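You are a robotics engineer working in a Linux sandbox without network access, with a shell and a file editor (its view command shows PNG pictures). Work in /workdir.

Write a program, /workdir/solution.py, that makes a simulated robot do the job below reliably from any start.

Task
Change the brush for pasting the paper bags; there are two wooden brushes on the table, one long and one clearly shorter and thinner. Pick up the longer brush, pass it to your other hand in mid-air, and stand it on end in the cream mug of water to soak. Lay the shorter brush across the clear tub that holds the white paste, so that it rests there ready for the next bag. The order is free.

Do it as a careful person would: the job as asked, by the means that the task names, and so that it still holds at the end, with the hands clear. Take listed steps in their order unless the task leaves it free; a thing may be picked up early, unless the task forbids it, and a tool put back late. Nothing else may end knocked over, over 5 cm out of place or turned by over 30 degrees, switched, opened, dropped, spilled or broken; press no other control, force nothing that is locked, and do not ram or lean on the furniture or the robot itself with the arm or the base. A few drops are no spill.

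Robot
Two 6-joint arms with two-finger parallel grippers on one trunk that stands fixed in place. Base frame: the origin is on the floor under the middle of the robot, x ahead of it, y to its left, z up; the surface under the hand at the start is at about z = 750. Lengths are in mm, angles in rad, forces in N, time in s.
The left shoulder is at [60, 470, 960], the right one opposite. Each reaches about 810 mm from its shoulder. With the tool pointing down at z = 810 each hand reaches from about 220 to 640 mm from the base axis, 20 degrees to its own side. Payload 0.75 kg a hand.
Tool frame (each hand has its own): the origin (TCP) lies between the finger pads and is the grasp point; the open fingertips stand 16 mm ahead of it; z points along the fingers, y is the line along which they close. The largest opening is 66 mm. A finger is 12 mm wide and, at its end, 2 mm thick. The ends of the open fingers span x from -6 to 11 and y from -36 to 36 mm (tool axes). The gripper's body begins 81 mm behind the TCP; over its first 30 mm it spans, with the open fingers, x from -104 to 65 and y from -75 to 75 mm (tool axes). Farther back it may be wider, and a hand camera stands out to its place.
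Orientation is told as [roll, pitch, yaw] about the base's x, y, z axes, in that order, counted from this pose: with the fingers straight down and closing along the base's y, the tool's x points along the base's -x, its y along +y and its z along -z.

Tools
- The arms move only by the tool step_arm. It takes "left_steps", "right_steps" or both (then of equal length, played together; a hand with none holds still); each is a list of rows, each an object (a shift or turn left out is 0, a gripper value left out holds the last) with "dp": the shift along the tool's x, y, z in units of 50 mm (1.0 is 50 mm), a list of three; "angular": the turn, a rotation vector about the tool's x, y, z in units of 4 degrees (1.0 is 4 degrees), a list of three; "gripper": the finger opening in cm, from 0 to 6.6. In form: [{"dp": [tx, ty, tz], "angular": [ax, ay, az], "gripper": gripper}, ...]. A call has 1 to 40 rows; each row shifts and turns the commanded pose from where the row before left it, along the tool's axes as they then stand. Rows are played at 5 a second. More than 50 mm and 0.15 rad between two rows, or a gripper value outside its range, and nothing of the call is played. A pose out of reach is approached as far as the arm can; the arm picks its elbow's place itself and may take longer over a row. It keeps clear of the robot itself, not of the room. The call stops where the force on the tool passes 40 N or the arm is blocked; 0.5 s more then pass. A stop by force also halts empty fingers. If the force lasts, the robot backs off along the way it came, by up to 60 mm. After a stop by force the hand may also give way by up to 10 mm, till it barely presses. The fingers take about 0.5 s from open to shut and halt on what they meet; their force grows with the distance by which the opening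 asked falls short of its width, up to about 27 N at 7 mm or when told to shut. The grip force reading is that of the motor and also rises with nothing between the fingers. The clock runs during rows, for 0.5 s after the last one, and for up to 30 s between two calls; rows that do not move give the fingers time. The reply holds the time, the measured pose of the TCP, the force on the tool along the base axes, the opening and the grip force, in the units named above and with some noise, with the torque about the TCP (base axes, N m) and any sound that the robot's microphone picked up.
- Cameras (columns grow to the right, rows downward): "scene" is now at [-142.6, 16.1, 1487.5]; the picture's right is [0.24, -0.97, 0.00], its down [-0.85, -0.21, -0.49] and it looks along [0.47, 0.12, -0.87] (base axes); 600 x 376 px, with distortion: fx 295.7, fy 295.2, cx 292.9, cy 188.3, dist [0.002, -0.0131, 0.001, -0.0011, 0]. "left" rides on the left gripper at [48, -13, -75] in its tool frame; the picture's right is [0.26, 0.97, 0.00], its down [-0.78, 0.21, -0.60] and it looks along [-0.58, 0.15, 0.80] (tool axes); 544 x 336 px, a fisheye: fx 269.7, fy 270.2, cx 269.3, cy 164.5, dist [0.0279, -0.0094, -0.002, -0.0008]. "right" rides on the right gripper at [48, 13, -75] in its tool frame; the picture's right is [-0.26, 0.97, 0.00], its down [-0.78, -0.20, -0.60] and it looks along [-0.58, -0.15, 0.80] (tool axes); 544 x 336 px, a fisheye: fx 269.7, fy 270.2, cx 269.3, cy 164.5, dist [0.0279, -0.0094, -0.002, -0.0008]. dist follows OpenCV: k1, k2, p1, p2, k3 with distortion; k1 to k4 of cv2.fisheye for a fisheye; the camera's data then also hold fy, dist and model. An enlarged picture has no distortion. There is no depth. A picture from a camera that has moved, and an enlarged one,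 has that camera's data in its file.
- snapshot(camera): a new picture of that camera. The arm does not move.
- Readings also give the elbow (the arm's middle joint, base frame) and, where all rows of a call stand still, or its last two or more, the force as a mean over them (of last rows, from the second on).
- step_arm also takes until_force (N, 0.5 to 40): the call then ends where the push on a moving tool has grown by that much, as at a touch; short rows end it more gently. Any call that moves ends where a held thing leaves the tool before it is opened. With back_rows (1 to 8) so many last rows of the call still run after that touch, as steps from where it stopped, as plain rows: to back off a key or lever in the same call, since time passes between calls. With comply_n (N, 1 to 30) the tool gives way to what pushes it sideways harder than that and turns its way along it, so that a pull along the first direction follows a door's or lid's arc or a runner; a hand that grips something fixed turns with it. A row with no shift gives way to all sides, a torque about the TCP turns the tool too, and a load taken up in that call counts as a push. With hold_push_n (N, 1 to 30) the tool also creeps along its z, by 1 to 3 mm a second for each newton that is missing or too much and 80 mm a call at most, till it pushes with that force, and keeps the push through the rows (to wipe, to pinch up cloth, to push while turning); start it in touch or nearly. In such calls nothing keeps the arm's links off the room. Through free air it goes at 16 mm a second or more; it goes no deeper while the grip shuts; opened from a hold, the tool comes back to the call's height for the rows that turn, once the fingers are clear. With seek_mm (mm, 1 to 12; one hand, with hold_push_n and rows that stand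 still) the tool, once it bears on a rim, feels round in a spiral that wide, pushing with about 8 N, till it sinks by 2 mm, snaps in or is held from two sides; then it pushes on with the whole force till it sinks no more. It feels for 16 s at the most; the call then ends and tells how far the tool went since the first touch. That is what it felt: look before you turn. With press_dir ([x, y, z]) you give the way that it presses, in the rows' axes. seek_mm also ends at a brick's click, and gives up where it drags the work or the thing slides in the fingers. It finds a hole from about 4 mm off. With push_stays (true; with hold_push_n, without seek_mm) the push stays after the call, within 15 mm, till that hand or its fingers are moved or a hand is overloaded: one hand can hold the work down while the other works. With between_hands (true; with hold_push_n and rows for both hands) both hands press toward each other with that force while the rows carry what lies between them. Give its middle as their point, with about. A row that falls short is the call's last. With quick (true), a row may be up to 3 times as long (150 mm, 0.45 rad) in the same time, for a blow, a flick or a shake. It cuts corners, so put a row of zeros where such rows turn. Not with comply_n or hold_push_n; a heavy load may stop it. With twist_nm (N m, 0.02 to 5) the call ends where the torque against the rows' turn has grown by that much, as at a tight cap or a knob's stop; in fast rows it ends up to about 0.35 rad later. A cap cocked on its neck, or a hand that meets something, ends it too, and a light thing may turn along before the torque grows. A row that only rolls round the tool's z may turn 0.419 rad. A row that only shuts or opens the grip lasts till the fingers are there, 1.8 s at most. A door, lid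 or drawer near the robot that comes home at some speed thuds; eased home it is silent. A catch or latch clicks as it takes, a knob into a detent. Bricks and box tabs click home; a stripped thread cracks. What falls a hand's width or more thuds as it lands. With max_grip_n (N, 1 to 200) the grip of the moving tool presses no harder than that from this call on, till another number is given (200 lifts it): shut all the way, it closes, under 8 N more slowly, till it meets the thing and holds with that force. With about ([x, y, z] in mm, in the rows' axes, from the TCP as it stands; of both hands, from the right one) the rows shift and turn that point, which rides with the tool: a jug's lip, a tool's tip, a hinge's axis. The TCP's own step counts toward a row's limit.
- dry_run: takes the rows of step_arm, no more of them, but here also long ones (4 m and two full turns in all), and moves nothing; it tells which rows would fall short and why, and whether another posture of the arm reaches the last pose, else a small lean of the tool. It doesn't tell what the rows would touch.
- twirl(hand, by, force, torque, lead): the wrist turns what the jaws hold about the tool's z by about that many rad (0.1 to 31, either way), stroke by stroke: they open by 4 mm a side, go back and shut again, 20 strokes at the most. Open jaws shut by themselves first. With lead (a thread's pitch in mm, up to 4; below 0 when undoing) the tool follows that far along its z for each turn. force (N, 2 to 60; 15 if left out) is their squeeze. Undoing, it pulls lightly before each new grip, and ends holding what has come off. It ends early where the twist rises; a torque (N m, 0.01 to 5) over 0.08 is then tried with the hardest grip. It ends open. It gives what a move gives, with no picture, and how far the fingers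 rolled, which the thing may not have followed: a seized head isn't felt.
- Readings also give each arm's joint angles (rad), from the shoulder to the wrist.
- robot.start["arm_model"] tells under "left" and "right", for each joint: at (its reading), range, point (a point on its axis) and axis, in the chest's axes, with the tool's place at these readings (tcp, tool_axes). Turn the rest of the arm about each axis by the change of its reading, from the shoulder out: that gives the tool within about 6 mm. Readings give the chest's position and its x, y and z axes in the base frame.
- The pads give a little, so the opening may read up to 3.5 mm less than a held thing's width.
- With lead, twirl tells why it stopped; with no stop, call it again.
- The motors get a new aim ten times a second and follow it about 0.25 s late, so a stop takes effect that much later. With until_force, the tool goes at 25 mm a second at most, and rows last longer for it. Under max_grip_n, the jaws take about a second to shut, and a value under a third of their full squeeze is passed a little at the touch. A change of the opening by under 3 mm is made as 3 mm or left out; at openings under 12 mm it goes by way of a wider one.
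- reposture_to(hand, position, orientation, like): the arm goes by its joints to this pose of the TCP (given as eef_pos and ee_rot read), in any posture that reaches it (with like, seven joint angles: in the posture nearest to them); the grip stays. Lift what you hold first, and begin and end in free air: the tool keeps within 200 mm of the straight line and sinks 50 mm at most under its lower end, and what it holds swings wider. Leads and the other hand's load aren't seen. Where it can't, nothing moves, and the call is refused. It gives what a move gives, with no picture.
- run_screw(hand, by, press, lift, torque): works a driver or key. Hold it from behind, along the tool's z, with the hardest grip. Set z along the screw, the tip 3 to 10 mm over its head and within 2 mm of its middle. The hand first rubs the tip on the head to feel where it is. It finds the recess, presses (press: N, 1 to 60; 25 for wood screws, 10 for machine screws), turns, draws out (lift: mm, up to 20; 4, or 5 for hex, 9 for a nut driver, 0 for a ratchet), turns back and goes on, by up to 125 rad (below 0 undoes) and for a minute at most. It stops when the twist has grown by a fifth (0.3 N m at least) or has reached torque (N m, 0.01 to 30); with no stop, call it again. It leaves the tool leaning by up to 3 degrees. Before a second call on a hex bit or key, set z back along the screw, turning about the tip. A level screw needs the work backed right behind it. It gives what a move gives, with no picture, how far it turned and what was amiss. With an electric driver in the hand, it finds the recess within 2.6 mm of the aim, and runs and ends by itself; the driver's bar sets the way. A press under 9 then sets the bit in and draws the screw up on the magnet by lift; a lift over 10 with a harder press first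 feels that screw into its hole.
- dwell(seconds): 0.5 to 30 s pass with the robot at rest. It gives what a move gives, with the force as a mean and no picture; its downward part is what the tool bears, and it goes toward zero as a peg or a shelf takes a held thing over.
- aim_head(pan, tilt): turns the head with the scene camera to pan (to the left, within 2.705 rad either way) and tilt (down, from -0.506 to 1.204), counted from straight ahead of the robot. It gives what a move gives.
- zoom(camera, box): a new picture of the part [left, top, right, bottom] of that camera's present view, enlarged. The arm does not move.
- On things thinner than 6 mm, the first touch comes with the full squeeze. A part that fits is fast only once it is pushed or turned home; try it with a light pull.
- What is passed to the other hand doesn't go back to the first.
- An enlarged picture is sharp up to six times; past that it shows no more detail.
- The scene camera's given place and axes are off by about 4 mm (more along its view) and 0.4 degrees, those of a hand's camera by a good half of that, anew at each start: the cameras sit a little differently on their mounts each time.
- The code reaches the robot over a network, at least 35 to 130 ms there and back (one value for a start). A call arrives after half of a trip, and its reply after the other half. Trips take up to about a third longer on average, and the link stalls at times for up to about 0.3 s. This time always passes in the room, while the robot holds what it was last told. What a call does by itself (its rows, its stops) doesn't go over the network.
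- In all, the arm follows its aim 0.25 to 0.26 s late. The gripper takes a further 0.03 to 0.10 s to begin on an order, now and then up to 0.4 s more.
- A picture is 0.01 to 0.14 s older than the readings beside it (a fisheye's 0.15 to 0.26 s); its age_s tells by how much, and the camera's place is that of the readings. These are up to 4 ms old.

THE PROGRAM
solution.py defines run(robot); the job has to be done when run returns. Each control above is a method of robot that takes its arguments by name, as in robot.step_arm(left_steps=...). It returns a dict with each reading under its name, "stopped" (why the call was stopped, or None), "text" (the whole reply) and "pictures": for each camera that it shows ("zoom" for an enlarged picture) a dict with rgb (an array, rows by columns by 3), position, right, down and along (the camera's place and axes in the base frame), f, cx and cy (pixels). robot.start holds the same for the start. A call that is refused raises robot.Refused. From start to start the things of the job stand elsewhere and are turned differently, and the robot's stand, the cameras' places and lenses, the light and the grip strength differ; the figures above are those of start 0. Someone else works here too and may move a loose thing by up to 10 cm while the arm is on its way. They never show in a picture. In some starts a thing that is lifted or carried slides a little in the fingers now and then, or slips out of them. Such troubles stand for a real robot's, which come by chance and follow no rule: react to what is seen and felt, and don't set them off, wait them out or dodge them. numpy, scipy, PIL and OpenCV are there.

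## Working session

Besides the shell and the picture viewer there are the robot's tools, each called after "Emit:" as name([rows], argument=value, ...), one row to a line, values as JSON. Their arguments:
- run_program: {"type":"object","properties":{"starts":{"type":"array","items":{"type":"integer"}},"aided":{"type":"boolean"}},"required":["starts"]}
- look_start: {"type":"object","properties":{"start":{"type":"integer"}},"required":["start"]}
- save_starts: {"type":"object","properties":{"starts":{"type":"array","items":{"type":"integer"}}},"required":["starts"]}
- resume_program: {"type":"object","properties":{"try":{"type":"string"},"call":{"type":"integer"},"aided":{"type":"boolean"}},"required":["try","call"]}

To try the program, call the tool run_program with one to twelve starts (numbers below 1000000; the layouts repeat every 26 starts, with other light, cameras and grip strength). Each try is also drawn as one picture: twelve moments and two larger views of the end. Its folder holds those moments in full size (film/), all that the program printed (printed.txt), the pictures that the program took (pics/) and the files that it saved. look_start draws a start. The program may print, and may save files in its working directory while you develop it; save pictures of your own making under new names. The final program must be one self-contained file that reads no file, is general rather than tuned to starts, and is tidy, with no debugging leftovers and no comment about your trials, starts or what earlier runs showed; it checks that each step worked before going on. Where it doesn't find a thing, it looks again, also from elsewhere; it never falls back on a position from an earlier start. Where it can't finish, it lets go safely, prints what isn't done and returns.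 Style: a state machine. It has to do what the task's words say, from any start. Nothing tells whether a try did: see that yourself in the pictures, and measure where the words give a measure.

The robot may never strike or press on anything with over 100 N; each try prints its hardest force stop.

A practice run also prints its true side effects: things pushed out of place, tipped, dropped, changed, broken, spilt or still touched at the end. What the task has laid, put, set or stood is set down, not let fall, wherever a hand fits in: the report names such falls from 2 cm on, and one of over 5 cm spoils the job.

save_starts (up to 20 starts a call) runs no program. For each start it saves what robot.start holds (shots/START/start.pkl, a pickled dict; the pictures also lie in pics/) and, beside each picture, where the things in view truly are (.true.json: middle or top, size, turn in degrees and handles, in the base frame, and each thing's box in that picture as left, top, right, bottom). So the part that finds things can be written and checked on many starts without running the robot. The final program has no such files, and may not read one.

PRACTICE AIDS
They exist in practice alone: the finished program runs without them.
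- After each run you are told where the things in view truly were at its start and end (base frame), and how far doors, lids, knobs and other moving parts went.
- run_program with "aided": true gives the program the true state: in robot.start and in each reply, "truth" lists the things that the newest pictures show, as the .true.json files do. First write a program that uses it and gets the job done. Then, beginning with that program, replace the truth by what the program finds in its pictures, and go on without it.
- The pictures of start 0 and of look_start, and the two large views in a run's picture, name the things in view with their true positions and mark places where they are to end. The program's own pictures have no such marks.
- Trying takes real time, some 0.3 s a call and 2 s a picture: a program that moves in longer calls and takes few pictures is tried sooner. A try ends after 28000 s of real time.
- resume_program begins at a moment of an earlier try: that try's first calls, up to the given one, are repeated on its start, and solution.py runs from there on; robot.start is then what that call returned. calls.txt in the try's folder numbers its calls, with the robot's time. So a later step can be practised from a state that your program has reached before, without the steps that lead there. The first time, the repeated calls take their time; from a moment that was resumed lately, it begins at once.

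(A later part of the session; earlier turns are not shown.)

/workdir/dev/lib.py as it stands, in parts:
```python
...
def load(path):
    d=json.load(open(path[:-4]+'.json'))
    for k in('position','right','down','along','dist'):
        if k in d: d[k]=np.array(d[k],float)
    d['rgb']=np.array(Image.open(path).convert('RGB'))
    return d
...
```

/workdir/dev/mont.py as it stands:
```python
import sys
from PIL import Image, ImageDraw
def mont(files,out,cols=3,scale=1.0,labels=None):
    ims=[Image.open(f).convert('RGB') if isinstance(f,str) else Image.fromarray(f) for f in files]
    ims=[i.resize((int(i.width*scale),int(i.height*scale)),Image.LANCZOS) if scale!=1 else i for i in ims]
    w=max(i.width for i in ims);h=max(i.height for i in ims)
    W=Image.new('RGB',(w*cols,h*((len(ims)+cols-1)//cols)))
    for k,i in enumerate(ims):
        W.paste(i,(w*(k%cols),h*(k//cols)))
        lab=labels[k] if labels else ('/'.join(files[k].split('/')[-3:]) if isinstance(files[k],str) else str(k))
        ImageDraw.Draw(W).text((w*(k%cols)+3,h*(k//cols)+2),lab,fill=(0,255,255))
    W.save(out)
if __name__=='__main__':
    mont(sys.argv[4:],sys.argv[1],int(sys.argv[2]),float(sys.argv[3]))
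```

Emit:
run_program(starts=[3,9,12,15,19,24], aided=true)

```text
start 3: the program ran to its end; ended at 68 s after 46 calls; force stops 0; side effects: brush is still touched; picture: runs/008_start3/film.png
truly, at the start (base frame, mm): paste brush middle [264.0, 338.0, 811.0], turned 109.0 degrees; mug middle [412.0, 158.0, 797.0], turned -135.0 degrees; narrow brush middle [239.0, 183.0, 755.0], turned 138.0 degrees; paste tub middle [282.0, 349.0, 778.0], turned -35.0 degrees; starch paste middle [273.0, 355.0, 769.0]; cardboard former middle [67.0, 574.0, 753.0], turned -45.0 degrees; card mat middle [9.0, 521.0, 750.0], its own corners [[-249.0, 586.0, 750.0], [63.0, 258.0, 750.0], [253.0, 467.0, 750.0], [-30.0, 773.0, 750.0]], 100% lying open; paper sheet under the former middle [-18.0, 536.0, 751.0], its own corners [[-286.0, 587.0, 750.0], [53.0, 264.0, 751.0], [233.0, 501.0, 751.0], [-72.0, 791.0, 750.0]], 100% lying open; small paper sheet middle [395.0, 639.0, 751.0], its own corners [[292.0, 634.0, 751.0], [379.0, 537.0, 751.0], [498.0, 644.0, 751.0], [411.0, 741.0, 751.0]], 100% lying open; small paper sheet middle [395.0, 642.0, 751.0], its own corners [[293.0, 630.0, 751.0], [386.0, 539.0, 751.0], [498.0, 653.0, 751.0], [405.0, 744.0, 751.0]], 100% lying open; small paper sheet middle [395.0, 644.0, 751.0], its own corners [[293.0, 632.0, 751.0], [386.0, 542.0, 751.0], [497.0, 657.0, 751.0], [404.0, 747.0, 751.0]], 100% lying open; small paper sheet middle [402.0, 641.0, 750.0], its own corners [[299.0, 634.0, 750.0], [388.0, 539.0, 750.0], [505.0, 648.0, 750.0], [416.0, 744.0, 750.0]], 100% lying open; spare blank middle [574.0, 393.0, 751.0], its own corners [[331.0, 446.0, 751.0], [631.0, 152.0, 751.0], [817.0, 341.0, 751.0], [517.0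, 635.0, 751.0]], 100% lying open; spare blank middle [578.0, 397.0, 751.0], its own corners [[334.0, 447.0, 751.0], [637.0, 156.0, 751.0], [821.0, 346.0, 751.0], [519.0, 638.0, 751.0]], 100% lying open; spare blank middle [576.0, 387.0, 751.0], its own corners [[335.0, 445.0, 751.0], [628.0, 145.0, 751.0], [818.0, 330.0, 751.0], [524.0, 630.0, 751.0]], 100% lying open; spare blank middle [580.0, 386.0, 752.0], its own corners [[339.0, 446.0, 752.0], [630.0, 142.0, 752.0], [821.0, 326.0, 752.0], [530.0, 629.0, 752.0]], 100% lying open
truly, at the end (base frame, mm): paste brush middle [449.0, 89.0, 1044.0], turned 140.0 degrees; mug middle [412.0, 158.0, 797.0], turned -135.0 degrees; narrow brush middle [239.0, 183.0, 755.0], turned 138.0 degrees; paste tub middle [282.0, 349.0, 778.0], turned -35.0 degrees; starch paste middle [273.0, 355.0, 769.0]; bone folder middle [517.0, 108.0, 753.0], turned 27.0 degrees; small paper sheet middle [395.0, 639.0, 751.0], its own corners [[292.0, 634.0, 751.0], [379.0, 537.0, 751.0], [498.0, 644.0, 751.0], [411.0, 741.0, 751.0]], 100% lying open; small paper sheet middle [395.0, 642.0, 751.0], its own corners [[293.0, 630.0, 751.0], [386.0, 539.0, 751.0], [498.0, 653.0, 751.0], [405.0, 744.0, 751.0]], 100% lying open; small paper sheet middle [402.0, 641.0, 750.0], its own corners [[299.0, 634.0, 750.0], [388.0, 539.0, 750.0], [505.0, 648.0, 750.0], [416.0, 744.0, 750.0]], 100% lying open; small paper sheet middle [395.0, 644.0, 751.0], its own corners [[293.0, 632.0, 751.0], [386.0, 542.0, 751.0], [497.0, 657.0, 751.0], [404.0, 747.0, 751.0]], 100% lying open; small paper sheet middle [398.0, 647.0, 750.0], its own corners [[296.0, 631.0, 750.0], [393.0, 544.0, 750.0], [500.0, 663.0, 750.0], [403.0, 750.0, 750.0]], 100% lying open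; spare blank middle [574.0, 393.0, 751.0], its own corners [[331.0, 446.0, 751.0], [631.0, 152.0, 751.0], [817.0, 341.0, 751.0], [517.0, 635.0, 751.0]], 100% lying open; spare blank middle [578.0, 397.0, 751.0], its own corners [[334.0, 447.0, 751.0], [637.0, 156.0, 751.0], [821.0, 346.0, 751.0], [519.0, 638.0, 751.0]], 100% lying open; spare blank middle [576.0, 387.0, 751.0], its own corners [[335.0, 445.0, 751.0], [628.0, 145.0, 751.0], [818.0, 330.0, 751.0], [524.0, 630.0, 751.0]], 100% lying open; spare blank middle [579.0, 388.0, 750.0], its own corners [[338.0, 448.0, 750.0], [628.0, 144.0, 750.0], [820.0, 327.0, 751.0], [530.0, 631.0, 750.0]], 100% lying open; spare blank middle [580.0, 386.0, 752.0], its own corners [[339.0, 446.0, 752.0], [630.0, 142.0, 752.0], [821.0, 326.0, 752.0], [530.0, 629.0, 752.0]], 100% lying open
TROUBLE far off

start 9: the program ran to its end; ended at 28 s after 24 calls; force stops 1, the hardest at 40 N; side effects: brush is still touched; picture: runs/008_start9/film.png
truly, at the start (base frame, mm): paste brush middle [408.0, -178.0, 811.0], turned 19.0 degrees; mug middle [258.0, -360.0, 797.0], turned -135.0 degrees; narrow brush middle [257.0, -181.0, 755.0], turned 50.0 degrees; paste tub middle [419.0, -188.0, 778.0], turned -126.0 degrees; bone folder middle [179.0, -446.0, 753.0], turned -63.0 degrees
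truly, at the end (base frame, mm): paste brush middle [412.0, -181.0, 835.0], turned 17.0 degrees; mug middle [258.0, -360.0, 797.0], turned -135.0 degrees; narrow brush middle [257.0, -181.0, 755.0], turned 50.0 degrees; paste tub middle [419.0, -187.0, 778.0], turned -126.0 degrees; starch paste middle [425.0, -175.0, 769.0]; bone folder middle [179.0, -446.0, 753.0], turned -63.0 degrees; spare blank middle [458.0, -506.0, 751.0], its own corners [[516.0, -264.0, 751.0], [215.0, -557.0, 751.0], [400.0, -747.0, 751.0], [701.0, -454.0, 751.0]], 100% lying open; spare blank middle [464.0, -503.0, 751.0], its own corners [[516.0, -261.0, 751.0], [222.0, -561.0, 751.0], [412.0, -746.0, 751.0], [706.0, -446.0, 751.0]], 100% lying open; spare blank middle [456.0, -509.0, 752.0], its own corners [[516.0, -268.0, 752.0], [213.0, -559.0, 752.0], [397.0, -750.0, 752.0], [700.0, -460.0, 752.0]], 100% lying open; spare blank middle [458.0, -508.0, 750.0], its own corners [[519.0, -267.0, 750.0], [215.0, -557.0, 750.0], [398.0, -749.0, 751.0], [702.0, -459.0, 750.0]], 100% lying open; spare blank middle [468.0, -507.0, 751.0], its own corners [[518.0, -264.0, 751.0], [226.0, -566.0, 751.0], [417.0, -750.0, 751.0], [709.0, -448.0, 751.0]], 100% lying open; spare blank middle [458.0, -514.0, 750.0], its own corners [[506.0, -271.0, 750.0], [217.0, -575.0, 750.0], [409.0, -758.0, 750.0], [699.0, -453.0, 750.0]], 100% lying open; half-made paper bag middle [584.0, 64.0, 754.0]; card mat middle [592.0, 62.0, 750.0], its own corners [[657.0, 320.0, 750.0], [328.0, 8.0, 750.0], [538.0, -182.0, 750.0], [844.0, 101.0, 750.0]], 100% lying open; cardboard former middle [645.0, 4.0, 753.0], turned -135.0 degrees; small paper sheet middle [710.0, -325.0, 751.0], its own corners [[705.0, -222.0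, 751.0], [608.0, -309.0, 751.0], [715.0, -427.0, 751.0], [812.0, -340.0, 751.0]], 100% lying open
TROUBLE the left arm stopped: stopped in row 5 (left hand): the force on the tool passed its limit at 40 N (the readings are from after the stop); the commanded pose is now the measured one

start 12: the program ran to its end; ended at 135 s after 88 calls; force stops 0; side effects: none; picture: runs/008_start12/film.png
truly, at the start (base frame, mm): paste brush middle [414.0, 63.0, 811.0], turned 64.0 degrees; mug middle [448.0, -184.0, 797.0], turned 87.0 degrees; narrow brush middle [221.0, -20.0, 755.0], turned -92.0 degrees; paste tub middle [429.0, 64.0, 778.0], turned -81.0 degrees; starch paste middle [424.0, 77.0, 769.0]; half-made paper bag middle [368.0, 358.0, 754.0]; card mat middle [375.0, 362.0, 750.0], its own corners [[238.0, 591.0, 750.0], [226.0, 138.0, 750.0], [509.0, 151.0, 750.0], [525.0, 568.0, 750.0]], 100% lying open; bone folder middle [442.0, -289.0, 753.0], turned -18.0 degrees; cardboard former middle [453.0, 359.0, 753.0], turned -90.0 degrees; paper sheet under the former middle [366.0, 392.0, 751.0], its own corners [[213.0, 618.0, 750.0], [224.0, 149.0, 751.0], [519.0, 189.0, 751.0], [508.0, 610.0, 750.0]], 100% lying open
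truly, at the end (base frame, mm): paste brush middle [462.0, -140.0, 898.0], turned -104.0 degrees; mug middle [448.0, -184.0, 797.0], turned 87.0 degrees; narrow brush middle [439.0, 67.0, 810.0], turned -167.0 degrees; paste tub middle [429.0, 64.0, 778.0], turned -81.0 degrees; paper sheet under the former middle [366.0, 392.0, 751.0], its own corners [[213.0, 618.0, 750.0], [224.0, 149.0, 751.0], [519.0, 189.0, 751.0], [508.0, 610.0, 750.0]], 100% lying open; half-made paper bag middle [368.0, 358.0, 754.0]; card mat middle [375.0, 362.0, 750.0], its own corners [[238.0, 591.0, 750.0], [226.0, 138.0, 750.0], [509.0, 151.0, 750.0], [525.0, 568.0, 750.0]], 100% lying open; cardboard former middle [453.0, 359.0, 753.0], turned -90.0 degrees; bone folder middle [442.0, -289.0, 753.0], turned -18.0 degrees; paper bag middle [475.0, 711.0, 752.0]; paper bag middle [500.0, 750.0, 782.0]; paper bag middle [478.0, 758.0, 775.0]; paper bag middle [479.0, 753.0, 771.0]; paper bag middle [492.0, 755.0, 778.0]; paper bag middle [478.0, 750.0, 768.0]; paper bag middle [473.0, 749.0, 764.0]

start 15: the program ran to its end; ended at 121 s after 79 calls; force stops 0; side effects: none; picture: runs/008_start15/film.png
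truly, at the start (base frame, mm): paste brush middle [464.0, 13.0, 811.0], turned 64.0 degrees; mug middle [508.0, -247.0, 797.0], turned 179.0 degrees; narrow brush middle [374.0, -139.0, 755.0], turned -86.0 degrees; paste tub middle [479.0, 13.0, 778.0], turned -81.0 degrees; starch paste middle [474.0, 27.0, 769.0]; bone folder middle [492.0, -339.0, 753.0], turned -18.0 degrees; half-made paper bag middle [418.0, 308.0, 754.0]; card mat middle [425.0, 312.0, 750.0], its own corners [[288.0, 541.0, 750.0], [276.0, 88.0, 750.0], [559.0, 101.0, 750.0], [575.0, 518.0, 750.0]], 100% lying open; paper sheet under the former middle [416.0, 342.0, 751.0], its own corners [[263.0, 568.0, 750.0], [274.0, 99.0, 751.0], [569.0, 139.0, 751.0], [558.0, 560.0, 750.0]], 100% lying open
truly, at the end (base frame, mm): paste brush middle [511.0, -311.0, 903.0], turned 81.0 degrees; mug middle [508.0, -247.0, 797.0], turned 179.0 degrees; narrow brush middle [474.0, 19.0, 810.0], turned -23.0 degrees; paste tub middle [479.0, 14.0, 778.0], turned -81.0 degrees; paper sheet under the former middle [416.0, 342.0, 751.0], its own corners [[263.0, 568.0, 750.0], [274.0, 99.0, 751.0], [569.0, 139.0, 751.0], [558.0, 560.0, 750.0]], 100% lying open; half-made paper bag middle [418.0, 308.0, 754.0]; card mat middle [425.0, 312.0, 750.0], its own corners [[288.0, 541.0, 750.0], [276.0, 88.0, 750.0], [559.0, 101.0, 750.0], [575.0, 518.0, 750.0]], 100% lying open; bone folder middle [492.0, -339.0, 753.0], turned -18.0 degrees; cardboard former middle [503.0, 309.0, 753.0], turned -90.0 degrees; paper bag middle [525.0, 661.0, 752.0]; paper bag middle [550.0, 700.0, 782.0]; paper bag middle [528.0, 708.0, 775.0]; paper bag middle [529.0, 703.0, 771.0]; paper bag middle [528.0, 700.0, 768.0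]; paper bag middle [523.0, 699.0, 764.0]; paper bag middle [542.0, 705.0, 778.0]

start 19: the program ran to its end; ended at 51 s after 42 calls; force stops 0; side effects: brush is still touched; picture: runs/008_start19/film.png
truly, at the start (base frame, mm): paste brush middle [364.0, 163.0, 811.0], turned 64.0 degrees; mug middle [379.0, -80.0, 797.0], turned -177.0 degrees; narrow brush middle [216.0, -20.0, 755.0], turned -78.0 degrees; paste tub middle [379.0, 164.0, 778.0], turned -81.0 degrees; starch paste middle [374.0, 177.0, 769.0]; bone folder middle [392.0, -189.0, 753.0], turned -18.0 degrees; cardboard former middle [403.0, 459.0, 753.0], turned -90.0 degrees; half-made paper bag middle [318.0, 458.0, 754.0]; card mat middle [325.0, 462.0, 750.0], its own corners [[188.0, 691.0, 750.0], [176.0, 238.0, 750.0], [459.0, 251.0, 750.0], [475.0, 668.0, 750.0]], 100% lying open; paper sheet under the former middle [316.0, 492.0, 751.0], its own corners [[163.0, 718.0, 750.0], [174.0, 249.0, 751.0], [469.0, 289.0, 751.0], [458.0, 710.0, 750.0]], 100% lying open; small paper sheet middle [681.0, 273.0, 751.0], its own corners [[605.0, 342.0, 751.0], [598.0, 212.0, 751.0], [758.0, 203.0, 751.0], [765.0, 333.0, 751.0]], 100% lying open; small paper sheet middle [683.0, 274.0, 751.0], its own corners [[603.0, 339.0, 751.0], [604.0, 209.0, 751.0], [764.0, 210.0, 751.0], [763.0, 340.0, 751.0]], 100% lying open; small paper sheet middle [685.0, 277.0, 751.0], its own corners [[604.0, 340.0, 751.0], [606.0, 210.0, 751.0], [766.0, 213.0, 751.0], [764.0, 343.0, 751.0]], 100% lying open; small paper sheet middle [688.0, 269.0, 750.0], its own corners [[610.0, 337.0, 750.0], [606.0, 207.0, 750.0], [765.0, 202.0, 750.0], [770.0, 332.0, 750.0]], 100% lying open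; small paper sheet middle [689.0, 276.0, 750.0], its own corners [[606.0, 337.0, 750.0], [612.0, 207.0, 750.0], [772.0, 215.0, 750.0], [765.0, 345.0, 750.0]], 100% lying open; spare blank middle [631.0, -34.0, 751.0], its own corners [[501.0, 178.0, 751.0], [496.0, -242.0, 751.0], [761.0, -245.0, 751.0], [766.0, 175.0, 751.0]], 100% lying open
truly, at the end (base frame, mm): paste brush middle [357.0, -32.0, 983.0], turned 39.0 degrees; mug middle [379.0, -80.0, 797.0], turned -177.0 degrees; narrow brush middle [216.0, -20.0, 755.0], turned -78.0 degrees; paste tub middle [379.0, 164.0, 778.0], turned -81.0 degrees; bone folder middle [392.0, -189.0, 753.0], turned -18.0 degrees; starch paste middle [374.0, 177.0, 769.0]; spare blank middle [631.0, -34.0, 751.0], its own corners [[501.0, 178.0, 751.0], [496.0, -242.0, 751.0], [761.0, -245.0, 751.0], [766.0, 175.0, 751.0]], 100% lying open; spare blank middle [633.0, -37.0, 752.0], its own corners [[505.0, 175.0, 752.0], [496.0, -245.0, 752.0], [761.0, -250.0, 752.0], [770.0, 170.0, 752.0]], 100% lying open; spare blank middle [633.0, -35.0, 750.0], its own corners [[506.0, 178.0, 750.0], [496.0, -242.0, 750.0], [761.0, -248.0, 751.0], [771.0, 171.0, 750.0]], 100% lying open; spare blank middle [634.0, -28.0, 751.0], its own corners [[499.0, 181.0, 751.0], [504.0, -239.0, 751.0], [769.0, -236.0, 751.0], [764.0, 184.0, 751.0]], 100% lying open; spare blank middle [637.0, -40.0, 750.0], its own corners [[500.0, 167.0, 750.0], [511.0, -253.0, 750.0], [775.0, -246.0, 750.0], [764.0, 174.0, 750.0]], 100% lying open; spare blank middle [639.0, -28.0, 751.0], its own corners [[503.0, 180.0, 751.0], [510.0, -240.0, 751.0], [775.0, -235.0, 751.0], [768.0, 185.0, 751.0]], 100% lying open
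TROUBLE empty

start 24: the program ran to its end; ended at 107 s after 75 calls; force stops 0; side effects: narrow brush was dragged, not carried; picture: runs/008_start24/film.png
truly, at the start (base frame, mm): paste brush middle [614.0, 163.0, 811.0], turned 64.0 degrees; mug middle [639.0, -74.0, 797.0], turned 169.0 degrees; narrow brush middle [463.0, -25.0, 755.0], turned 58.0 degrees; paste tub middle [629.0, 163.0, 778.0], turned -81.0 degrees; bone folder middle [642.0, -189.0, 753.0], turned -18.0 degrees
truly, at the end (base frame, mm): paste brush middle [618.0, -128.0, 900.0], turned 48.0 degrees; mug middle [639.0, -74.0, 797.0], turned 169.0 degrees; narrow brush middle [473.0, 64.0, 755.0], turned 66.0 degrees; paste tub middle [629.0, 164.0, 778.0], turned -81.0 degrees; starch paste middle [644.0, 153.0, 781.0]; bone folder middle [642.0, -189.0, 753.0], turned -18.0 degrees; spare blank middle [881.0, -34.0, 751.0], its own corners [[751.0, 178.0, 751.0], [746.0, -242.0, 751.0], [1011.0, -245.0, 751.0], [1016.0, 175.0, 751.0]], 100% lying open; spare blank middle [883.0, -38.0, 752.0], its own corners [[755.0, 175.0, 752.0], [746.0, -245.0, 752.0], [1011.0, -250.0, 752.0], [1020.0, 170.0, 752.0]], 100% lying open; spare blank middle [883.0, -35.0, 750.0], its own corners [[756.0, 178.0, 750.0], [746.0, -242.0, 750.0], [1011.0, -249.0, 751.0], [1021.0, 171.0, 750.0]], 100% lying open; spare blank middle [884.0, -28.0, 751.0], its own corners [[749.0, 181.0, 751.0], [754.0, -239.0, 751.0], [1019.0, -237.0, 751.0], [1014.0, 183.0, 751.0]], 100% lying open; spare blank middle [887.0, -40.0, 750.0], its own corners [[750.0, 166.0, 750.0], [760.0, -253.0, 750.0], [1025.0, -247.0, 750.0], [1014.0, 173.0, 750.0]], 100% lying open; spare blank middle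 [889.0, -28.0, 751.0], its own corners [[753.0, 180.0, 751.0], [760.0, -240.0, 751.0], [1025.0, -236.0, 751.0], [1018.0, 184.0, 751.0]], 100% lying open
TROUBLE empty
```

```bash
cd /workdir; for s in 3 9 19 24; do echo "=== $s"; tail -n $([ $s = 9 ] && echo 16 || echo 14) runs/008_start$s/dbg.txt | cut -c1-130; done; for s in 3 12 15 19 24; do echo "== $s"; grep -B1 -E "believed|tip error" runs/008_start$s/dbg.txt | grep -v '^--' | cut -c1-90; done
cat > dev/tags.py <<'E'
from lib import *
def pics(run):
    log=pickle.load(open(run+'/log.pkl','rb'))
    fs=[f for f in sorted(glob.glob(run+'/pics/*.png')) if not os.path.basename(f).startswith('000_')]
    assert len(fs)==len(log),(run,len(fs),len(log))
    for f,l in zip(fs,log): l['file']=f
    return log
def tagged(run,*tags): return [l for l in pics(run) if l['tag'] in tags]
E
cd dev; python3 - <<'E'
from tags import *
L=tagged('../runs/008_start19','offer','take_hover','take_near','take_at')+tagged('../runs/008_start24','narrow_hover','narrow_at','narrow_lifted')+tagged('../runs/008_start3','over_mug','take_at')
mont([l['file'] for l in L],'v.png',3,labels=[l['file'].split('/')[2]+l['tag'] for l in L])
E
```

```text
=== 3
   t51 l n2 p[490.4 228.4 933.6] q[  -6   43   85  -81   94 -141] F[-15   1   3] w66.0 g0.1 
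   t57 l n27 p[ 344.   471.4 1075.7] q[  1 -14 102  -1  93   1] F[13 -1  7] w66.0 g0.1 
  TRUE paste brush [351.0, 158.0, 944.0] 174.0 75 [917.0, 971.0]
  believed mid[341.8 176.5 930.1] yaw165.5 el-0.8
STAND
   t62 r n18 p[ 487.4   82.1 1085.9] q[ 63  41  57 -89  43 -59] F[12 22  0] w4.3 g21.3 
   t64 r n4 p[ 482.2   78.1 1079.6] q[ 64  40  61 -94  43 -52] F[12 23 -2] w4.3 g20.9 
   t65 r n4 p[ 481.6   78.6 1082.1] q[ 64  39  61 -94  42 -52] F[ 7 14 -4] w4.3 g21.1 
  TRUE paste brush [449.0, 89.0, 1042.0] 141.0 76 [892.0, 1193.0]
  believed mid[ 464.5  101.9 1028.9] yaw120.4 el-62.1
  tip error [-41.  -28.5  15.8] angle 10.074407598851662
TROUBLE far off
  TRUE paste brush [449.0, 89.0, 1044.0] 140.0 76 [893.0, 1194.0]
  TRUE narrow brush [239.0, 183.0, 755.0] 138.0 1 [749.0, 761.0]
=== 9
   t4 r n7 p[ 338.5 -472.4 1084.7] q[ -1 -15 102   0  93  -1] F[0 1 7] w66.1 g0.0 
PICK left
   t8 l n2 p[ 342.   470.2 1077.4] q[  0 -14 102   0  93   0] F[12 -1  6] w50.0 g0.2 
   t13 l n24 p[ 276.9 -155.1  866.6] q[-71  44  70   3  24 -92] F[-7 21  3] w50.0 g0.1 
   t15 l n5 p[ 279.9 -175.5  859.5] q[-71  48  64   1  24 -91] F[-8 25  2] w50.0 g0.0 
   t16 l n2 p[ 278.9 -176.3  859.8] q[-71  48  64   0  23 -90] F[-4  8  4] w38.0 g0.0 
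   t18 l n5 p[ 287.3 -200.2  830.6] q[-71  57  52   0  27 -91] F[-9 30  3] w38.0 g0.0 
   t20 l n6 p[ 292.4 -218.   809.9] q[-71  65  40   0  31 -90] F[-12  34   4] w38.0 g0.0 
  at grasp err [-1.7 -0.8 -1.1]
   t21 l n2 p[ 292.6 -218.   810. ] q[-71  65  39   0  32 -90] F[-12  33   3] w5.0 g23.3 
   t23 l n6 p[ 292.4 -214.1  808.1] q[-71  65  39   0  34 -91] F[ 0 -1 -6] w5.0 g23.1 
   t25 l n5 p[ 293.5 -216.3  829. ] q[-71  63  40   0  33 -90] F[-3  6  1] w5.2 g23.5 stopped in row 5 (left hand): the force on t
   TEXT time: 25.1 | left_eef_pos: [293.5, -216.3, 829.0] | left_ee_rot: [-0.763, 0.008, 0.335] | left_ft_force: [-3.1, 6.3, 0.7] 
TROUBLE the left arm stopped: stopped in row 5 (left hand): the force on the tool passed its limit at 40 N (the readings are from 
  TRUE paste brush [412.0, -181.0, 835.0] 17.0 5 [823.0, 846.0]
  TRUE narrow brush [257.0, -181.0, 755.0] 50.0 1 [749.0, 761.0]
=== 19
  TRUE paste brush [365.0, -40.0, 961.0] 35.0 43 [944.0, 979.0]
  believed mid[372.7 -48.3 967. ] yaw30.6 el0.3
   t36 r n16 p[ 364.2 -155.5  969.4] q[ 19  33 101  82  98 -45] F[-13  -5   4] w66.1 g0.0 
   t38 r n5 p[ 355.7 -136.4  969.5] q[ 22  34 101  84  97 -45] F[-3 -3  5] w66.1 g0.2 
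   t40 r n6 p[333.6 -99.8 960.3] q[ 28  34 103  89  92 -46] F[7 1 0] w66.1 g0.2 
   t41 r n4 p[ 332.7 -100.   959.9] q[ 28  34 103  88  92 -46] F[ 4  1 -5] w66.1 g0.1 
   t42 r n4 p[ 332.6 -100.   960.9] q[ 28  34 103  88  92 -46] F[ 6  2 -9] w66.1 g0.1 
   t44 r n4 p[ 332.5 -100.1  965.4] q[ 28  33 103  88  92 -46] F[  0   1 -10] w66.1 g0.0 
   t46 r n6 p[319.9 -79.5 968.2] q[ 31  33 103  90  90 -46] F[ 7  2 -8] w66.1 g0.1 
   t47 r n4 p[319.3 -76.  968.2] q[ 32  33 103  91  89 -46] F[ 6  1 -7] w66.1 g0.1 
   t48 r n2 p[319.4 -74.8 969.6] q[ 32  33 103  91  89 -46] F[ 5  2 -6] w0.0 g24.7 
TROUBLE empty
  TRUE paste brush [357.0, -32.0, 983.0] 39.0 34 [963.0, 1002.0]
  TRUE narrow brush [216.0, -20.0, 755.0] -78.0 1 [749.0, 761.0]
=== 24
   t92 l n2 p[461.5  11.1 825.2] q[-45  48  62 -14  51 -94] F[-11  12   2] w37.7 g0.1 
   t94 l n5 p[464.9  -0.5 791.8] q[-46  54  58 -14  50 -94] F[-17  19   4] w37.7 g0.1 
   t96 l n7 p[473.  -13.9 772. ] q[-46  59  52 -13  50 -95] F[-20  25  15] w38.4 g2.0 
  at grasp err [ 5.1 -2.2  6.8]
   t97 l n2 p[471.1 -14.4 766.2] q[-46  59  52 -14  50 -95] F[-20  21   9] w0.0 g24.4 
   t99 l n6 p[466.3 -10.3 766.4] q[-46  59  53 -14  51 -95] F[ 19 -19  -6] w0.0 g23.8 
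   t100 l n5 p[463.2  -8.  773.1] q[-47  58  53 -13  52 -96] F[  7  -7 -10] w0.0 g23.9 
   t102 l n5 p[466.2 -12.2 788. ] q[-46  56  53 -14  52 -96] F[ 14 -15  -7] w0.0 g24.6 
   t104 l n7 p[466.7 -10.5 843.7] q[-46  52  51 -12  59 -98] F[ -2   2 -10] w0.0 g23.2 
  TRUE narrow brush [473.0, 64.0, 755.0] 66.0 1 [748.0, 761.0]
  believed mid[461.8 -23.7 833.4] yaw58.0 el0.2
TROUBLE empty
  TRUE paste brush [618.0, -128.0, 900.0] 48.0 61 [753.0, 1048.0]
  TRUE narrow brush [473.0, 64.0, 755.0] 66.0 1 [748.0, 761.0]
== 3
  TRUE paste brush [253.0, 334.0, 886.0] 114.0 4 [869.0, 903.0]
  believed mid[263.4 338.3 892.5] yaw109.0 el-0.1
  TRUE paste brush [354.0, 164.0, 948.0] 173.0 75 [931.0, 966.0]
  believed mid[343.5 175.  930.7] yaw165.1 el-0.5
  TRUE paste brush [351.0, 158.0, 944.0] 174.0 75 [917.0, 971.0]
  believed mid[341.8 176.5 930.1] yaw165.5 el-0.8
  TRUE paste brush [449.0, 89.0, 1042.0] 141.0 76 [892.0, 1193.0]
  believed mid[ 464.5  101.9 1028.9] yaw120.4 el-62.1
  tip error [-41.  -28.5  15.8] angle 10.074407598851662
== 12
  TRUE paste brush [403.0, 66.0, 897.0] 68.0 2 [888.0, 906.0]
  believed mid[412.6  63.3 892.9] yaw64.5 el0.2
  TRUE paste brush [357.0, -81.0, 933.0] 36.0 36 [917.0, 949.0]
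  believed mid[362.6 -94.2 935.4] yaw30.0 el0.0
  TRUE paste brush [358.0, -84.0, 936.0] 35.0 34 [918.0, 954.0]
  believed mid[363.  -93.1 940.8] yaw29.8 el0.7
  TRUE paste brush [483.0, -133.0, 1019.0] -114.0 111 [860.0, 1177.0]
  believed mid[ 486.8 -133.3 1032.9] yaw-119.9 el-62.7
  tip error [  7.3   5.3 -18.4] angle 4.3434885122185785
  TRUE narrow brush [217.0, -18.0, 838.0] -87.0 9 [828.0, 848.0]
  believed mid[220.  -18.7 836.3] yaw-92.0 el-0.2
  TRUE narrow brush [442.0, 67.0, 879.0] -167.0 17 [865.0, 892.0]
  believed mid[442.7  66.2 878.4] yaw-170.9 el0.0
== 15
  TRUE paste brush [461.0, 16.0, 896.0] 66.0 1 [888.0, 903.0]
  believed mid[464.6  13.3 893.9] yaw63.9 el0.1
  TRUE paste brush [449.0, -100.0, 932.0] 17.0 22 [921.0, 943.0]
  believed mid[ 451.3 -106.4  934.9] yaw15.4 el0.4
  TRUE paste brush [448.0, -98.0, 937.0] 17.0 22 [924.0, 949.0]
  believed mid[ 451.  -105.8  932.6] yaw15.3 el0.3
  TRUE paste brush [546.0, -340.0, 1049.0] 79.0 96 [901.0, 1198.0]
  believed mid[ 528.2 -328.6 1031.2] yaw89.7 el-62.0
  tip error [34.2 -5.  22.3] angle 6.115174903417174
  TRUE narrow brush [368.0, -141.0, 835.0] -87.0 1 [830.0, 840.0]
  believed mid[ 370.5 -140.7  834. ] yaw-85.9 el0.6
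  TRUE narrow brush [471.0, 18.0, 878.0] -22.0 24 [870.0, 886.0]
  believed mid[467.5  18.  874.2] yaw-21.1 el-0.2
== 19
  TRUE paste brush [353.0, 168.0, 894.0] 69.0 2 [886.0, 902.0]
  believed mid[364.2 163.9 892.3] yaw64.1 el0.0
  TRUE paste brush [365.0, -40.0, 961.0] 35.0 43 [944.0, 979.0]
  believed mid[372.7 -48.3 967. ] yaw30.6 el0.3
== 24
  TRUE paste brush [616.0, 163.0, 891.0] 63.0 1 [882.0, 900.0]
  believed mid[614.  164.6 889.2] yaw64.0 el0.2
  TRUE paste brush [570.0, 6.0, 938.0] 0.0 22 [927.0, 948.0]
  believed mid[570.3   2.5 934.3] yaw0.2 el-0.3
  TRUE paste brush [571.0, 6.0, 935.0] 0.0 24 [922.0, 949.0]
  believed mid[570.2   2.8 934.5] yaw0.5 el-0.2
  TRUE paste brush [603.0, -133.0, 1038.0] 47.0 72 [881.0, 1194.0]
  believed mid[ 601.1 -134.9 1032.3] yaw44.9 el-61.8
  tip error [-5.3 -1.5  1.9] angle 2.9722316767597485
  TRUE narrow brush [473.0, 64.0, 755.0] 66.0 1 [748.0, 761.0]
  believed mid[461.8 -23.7 833.4] yaw58.0 el0.2
```

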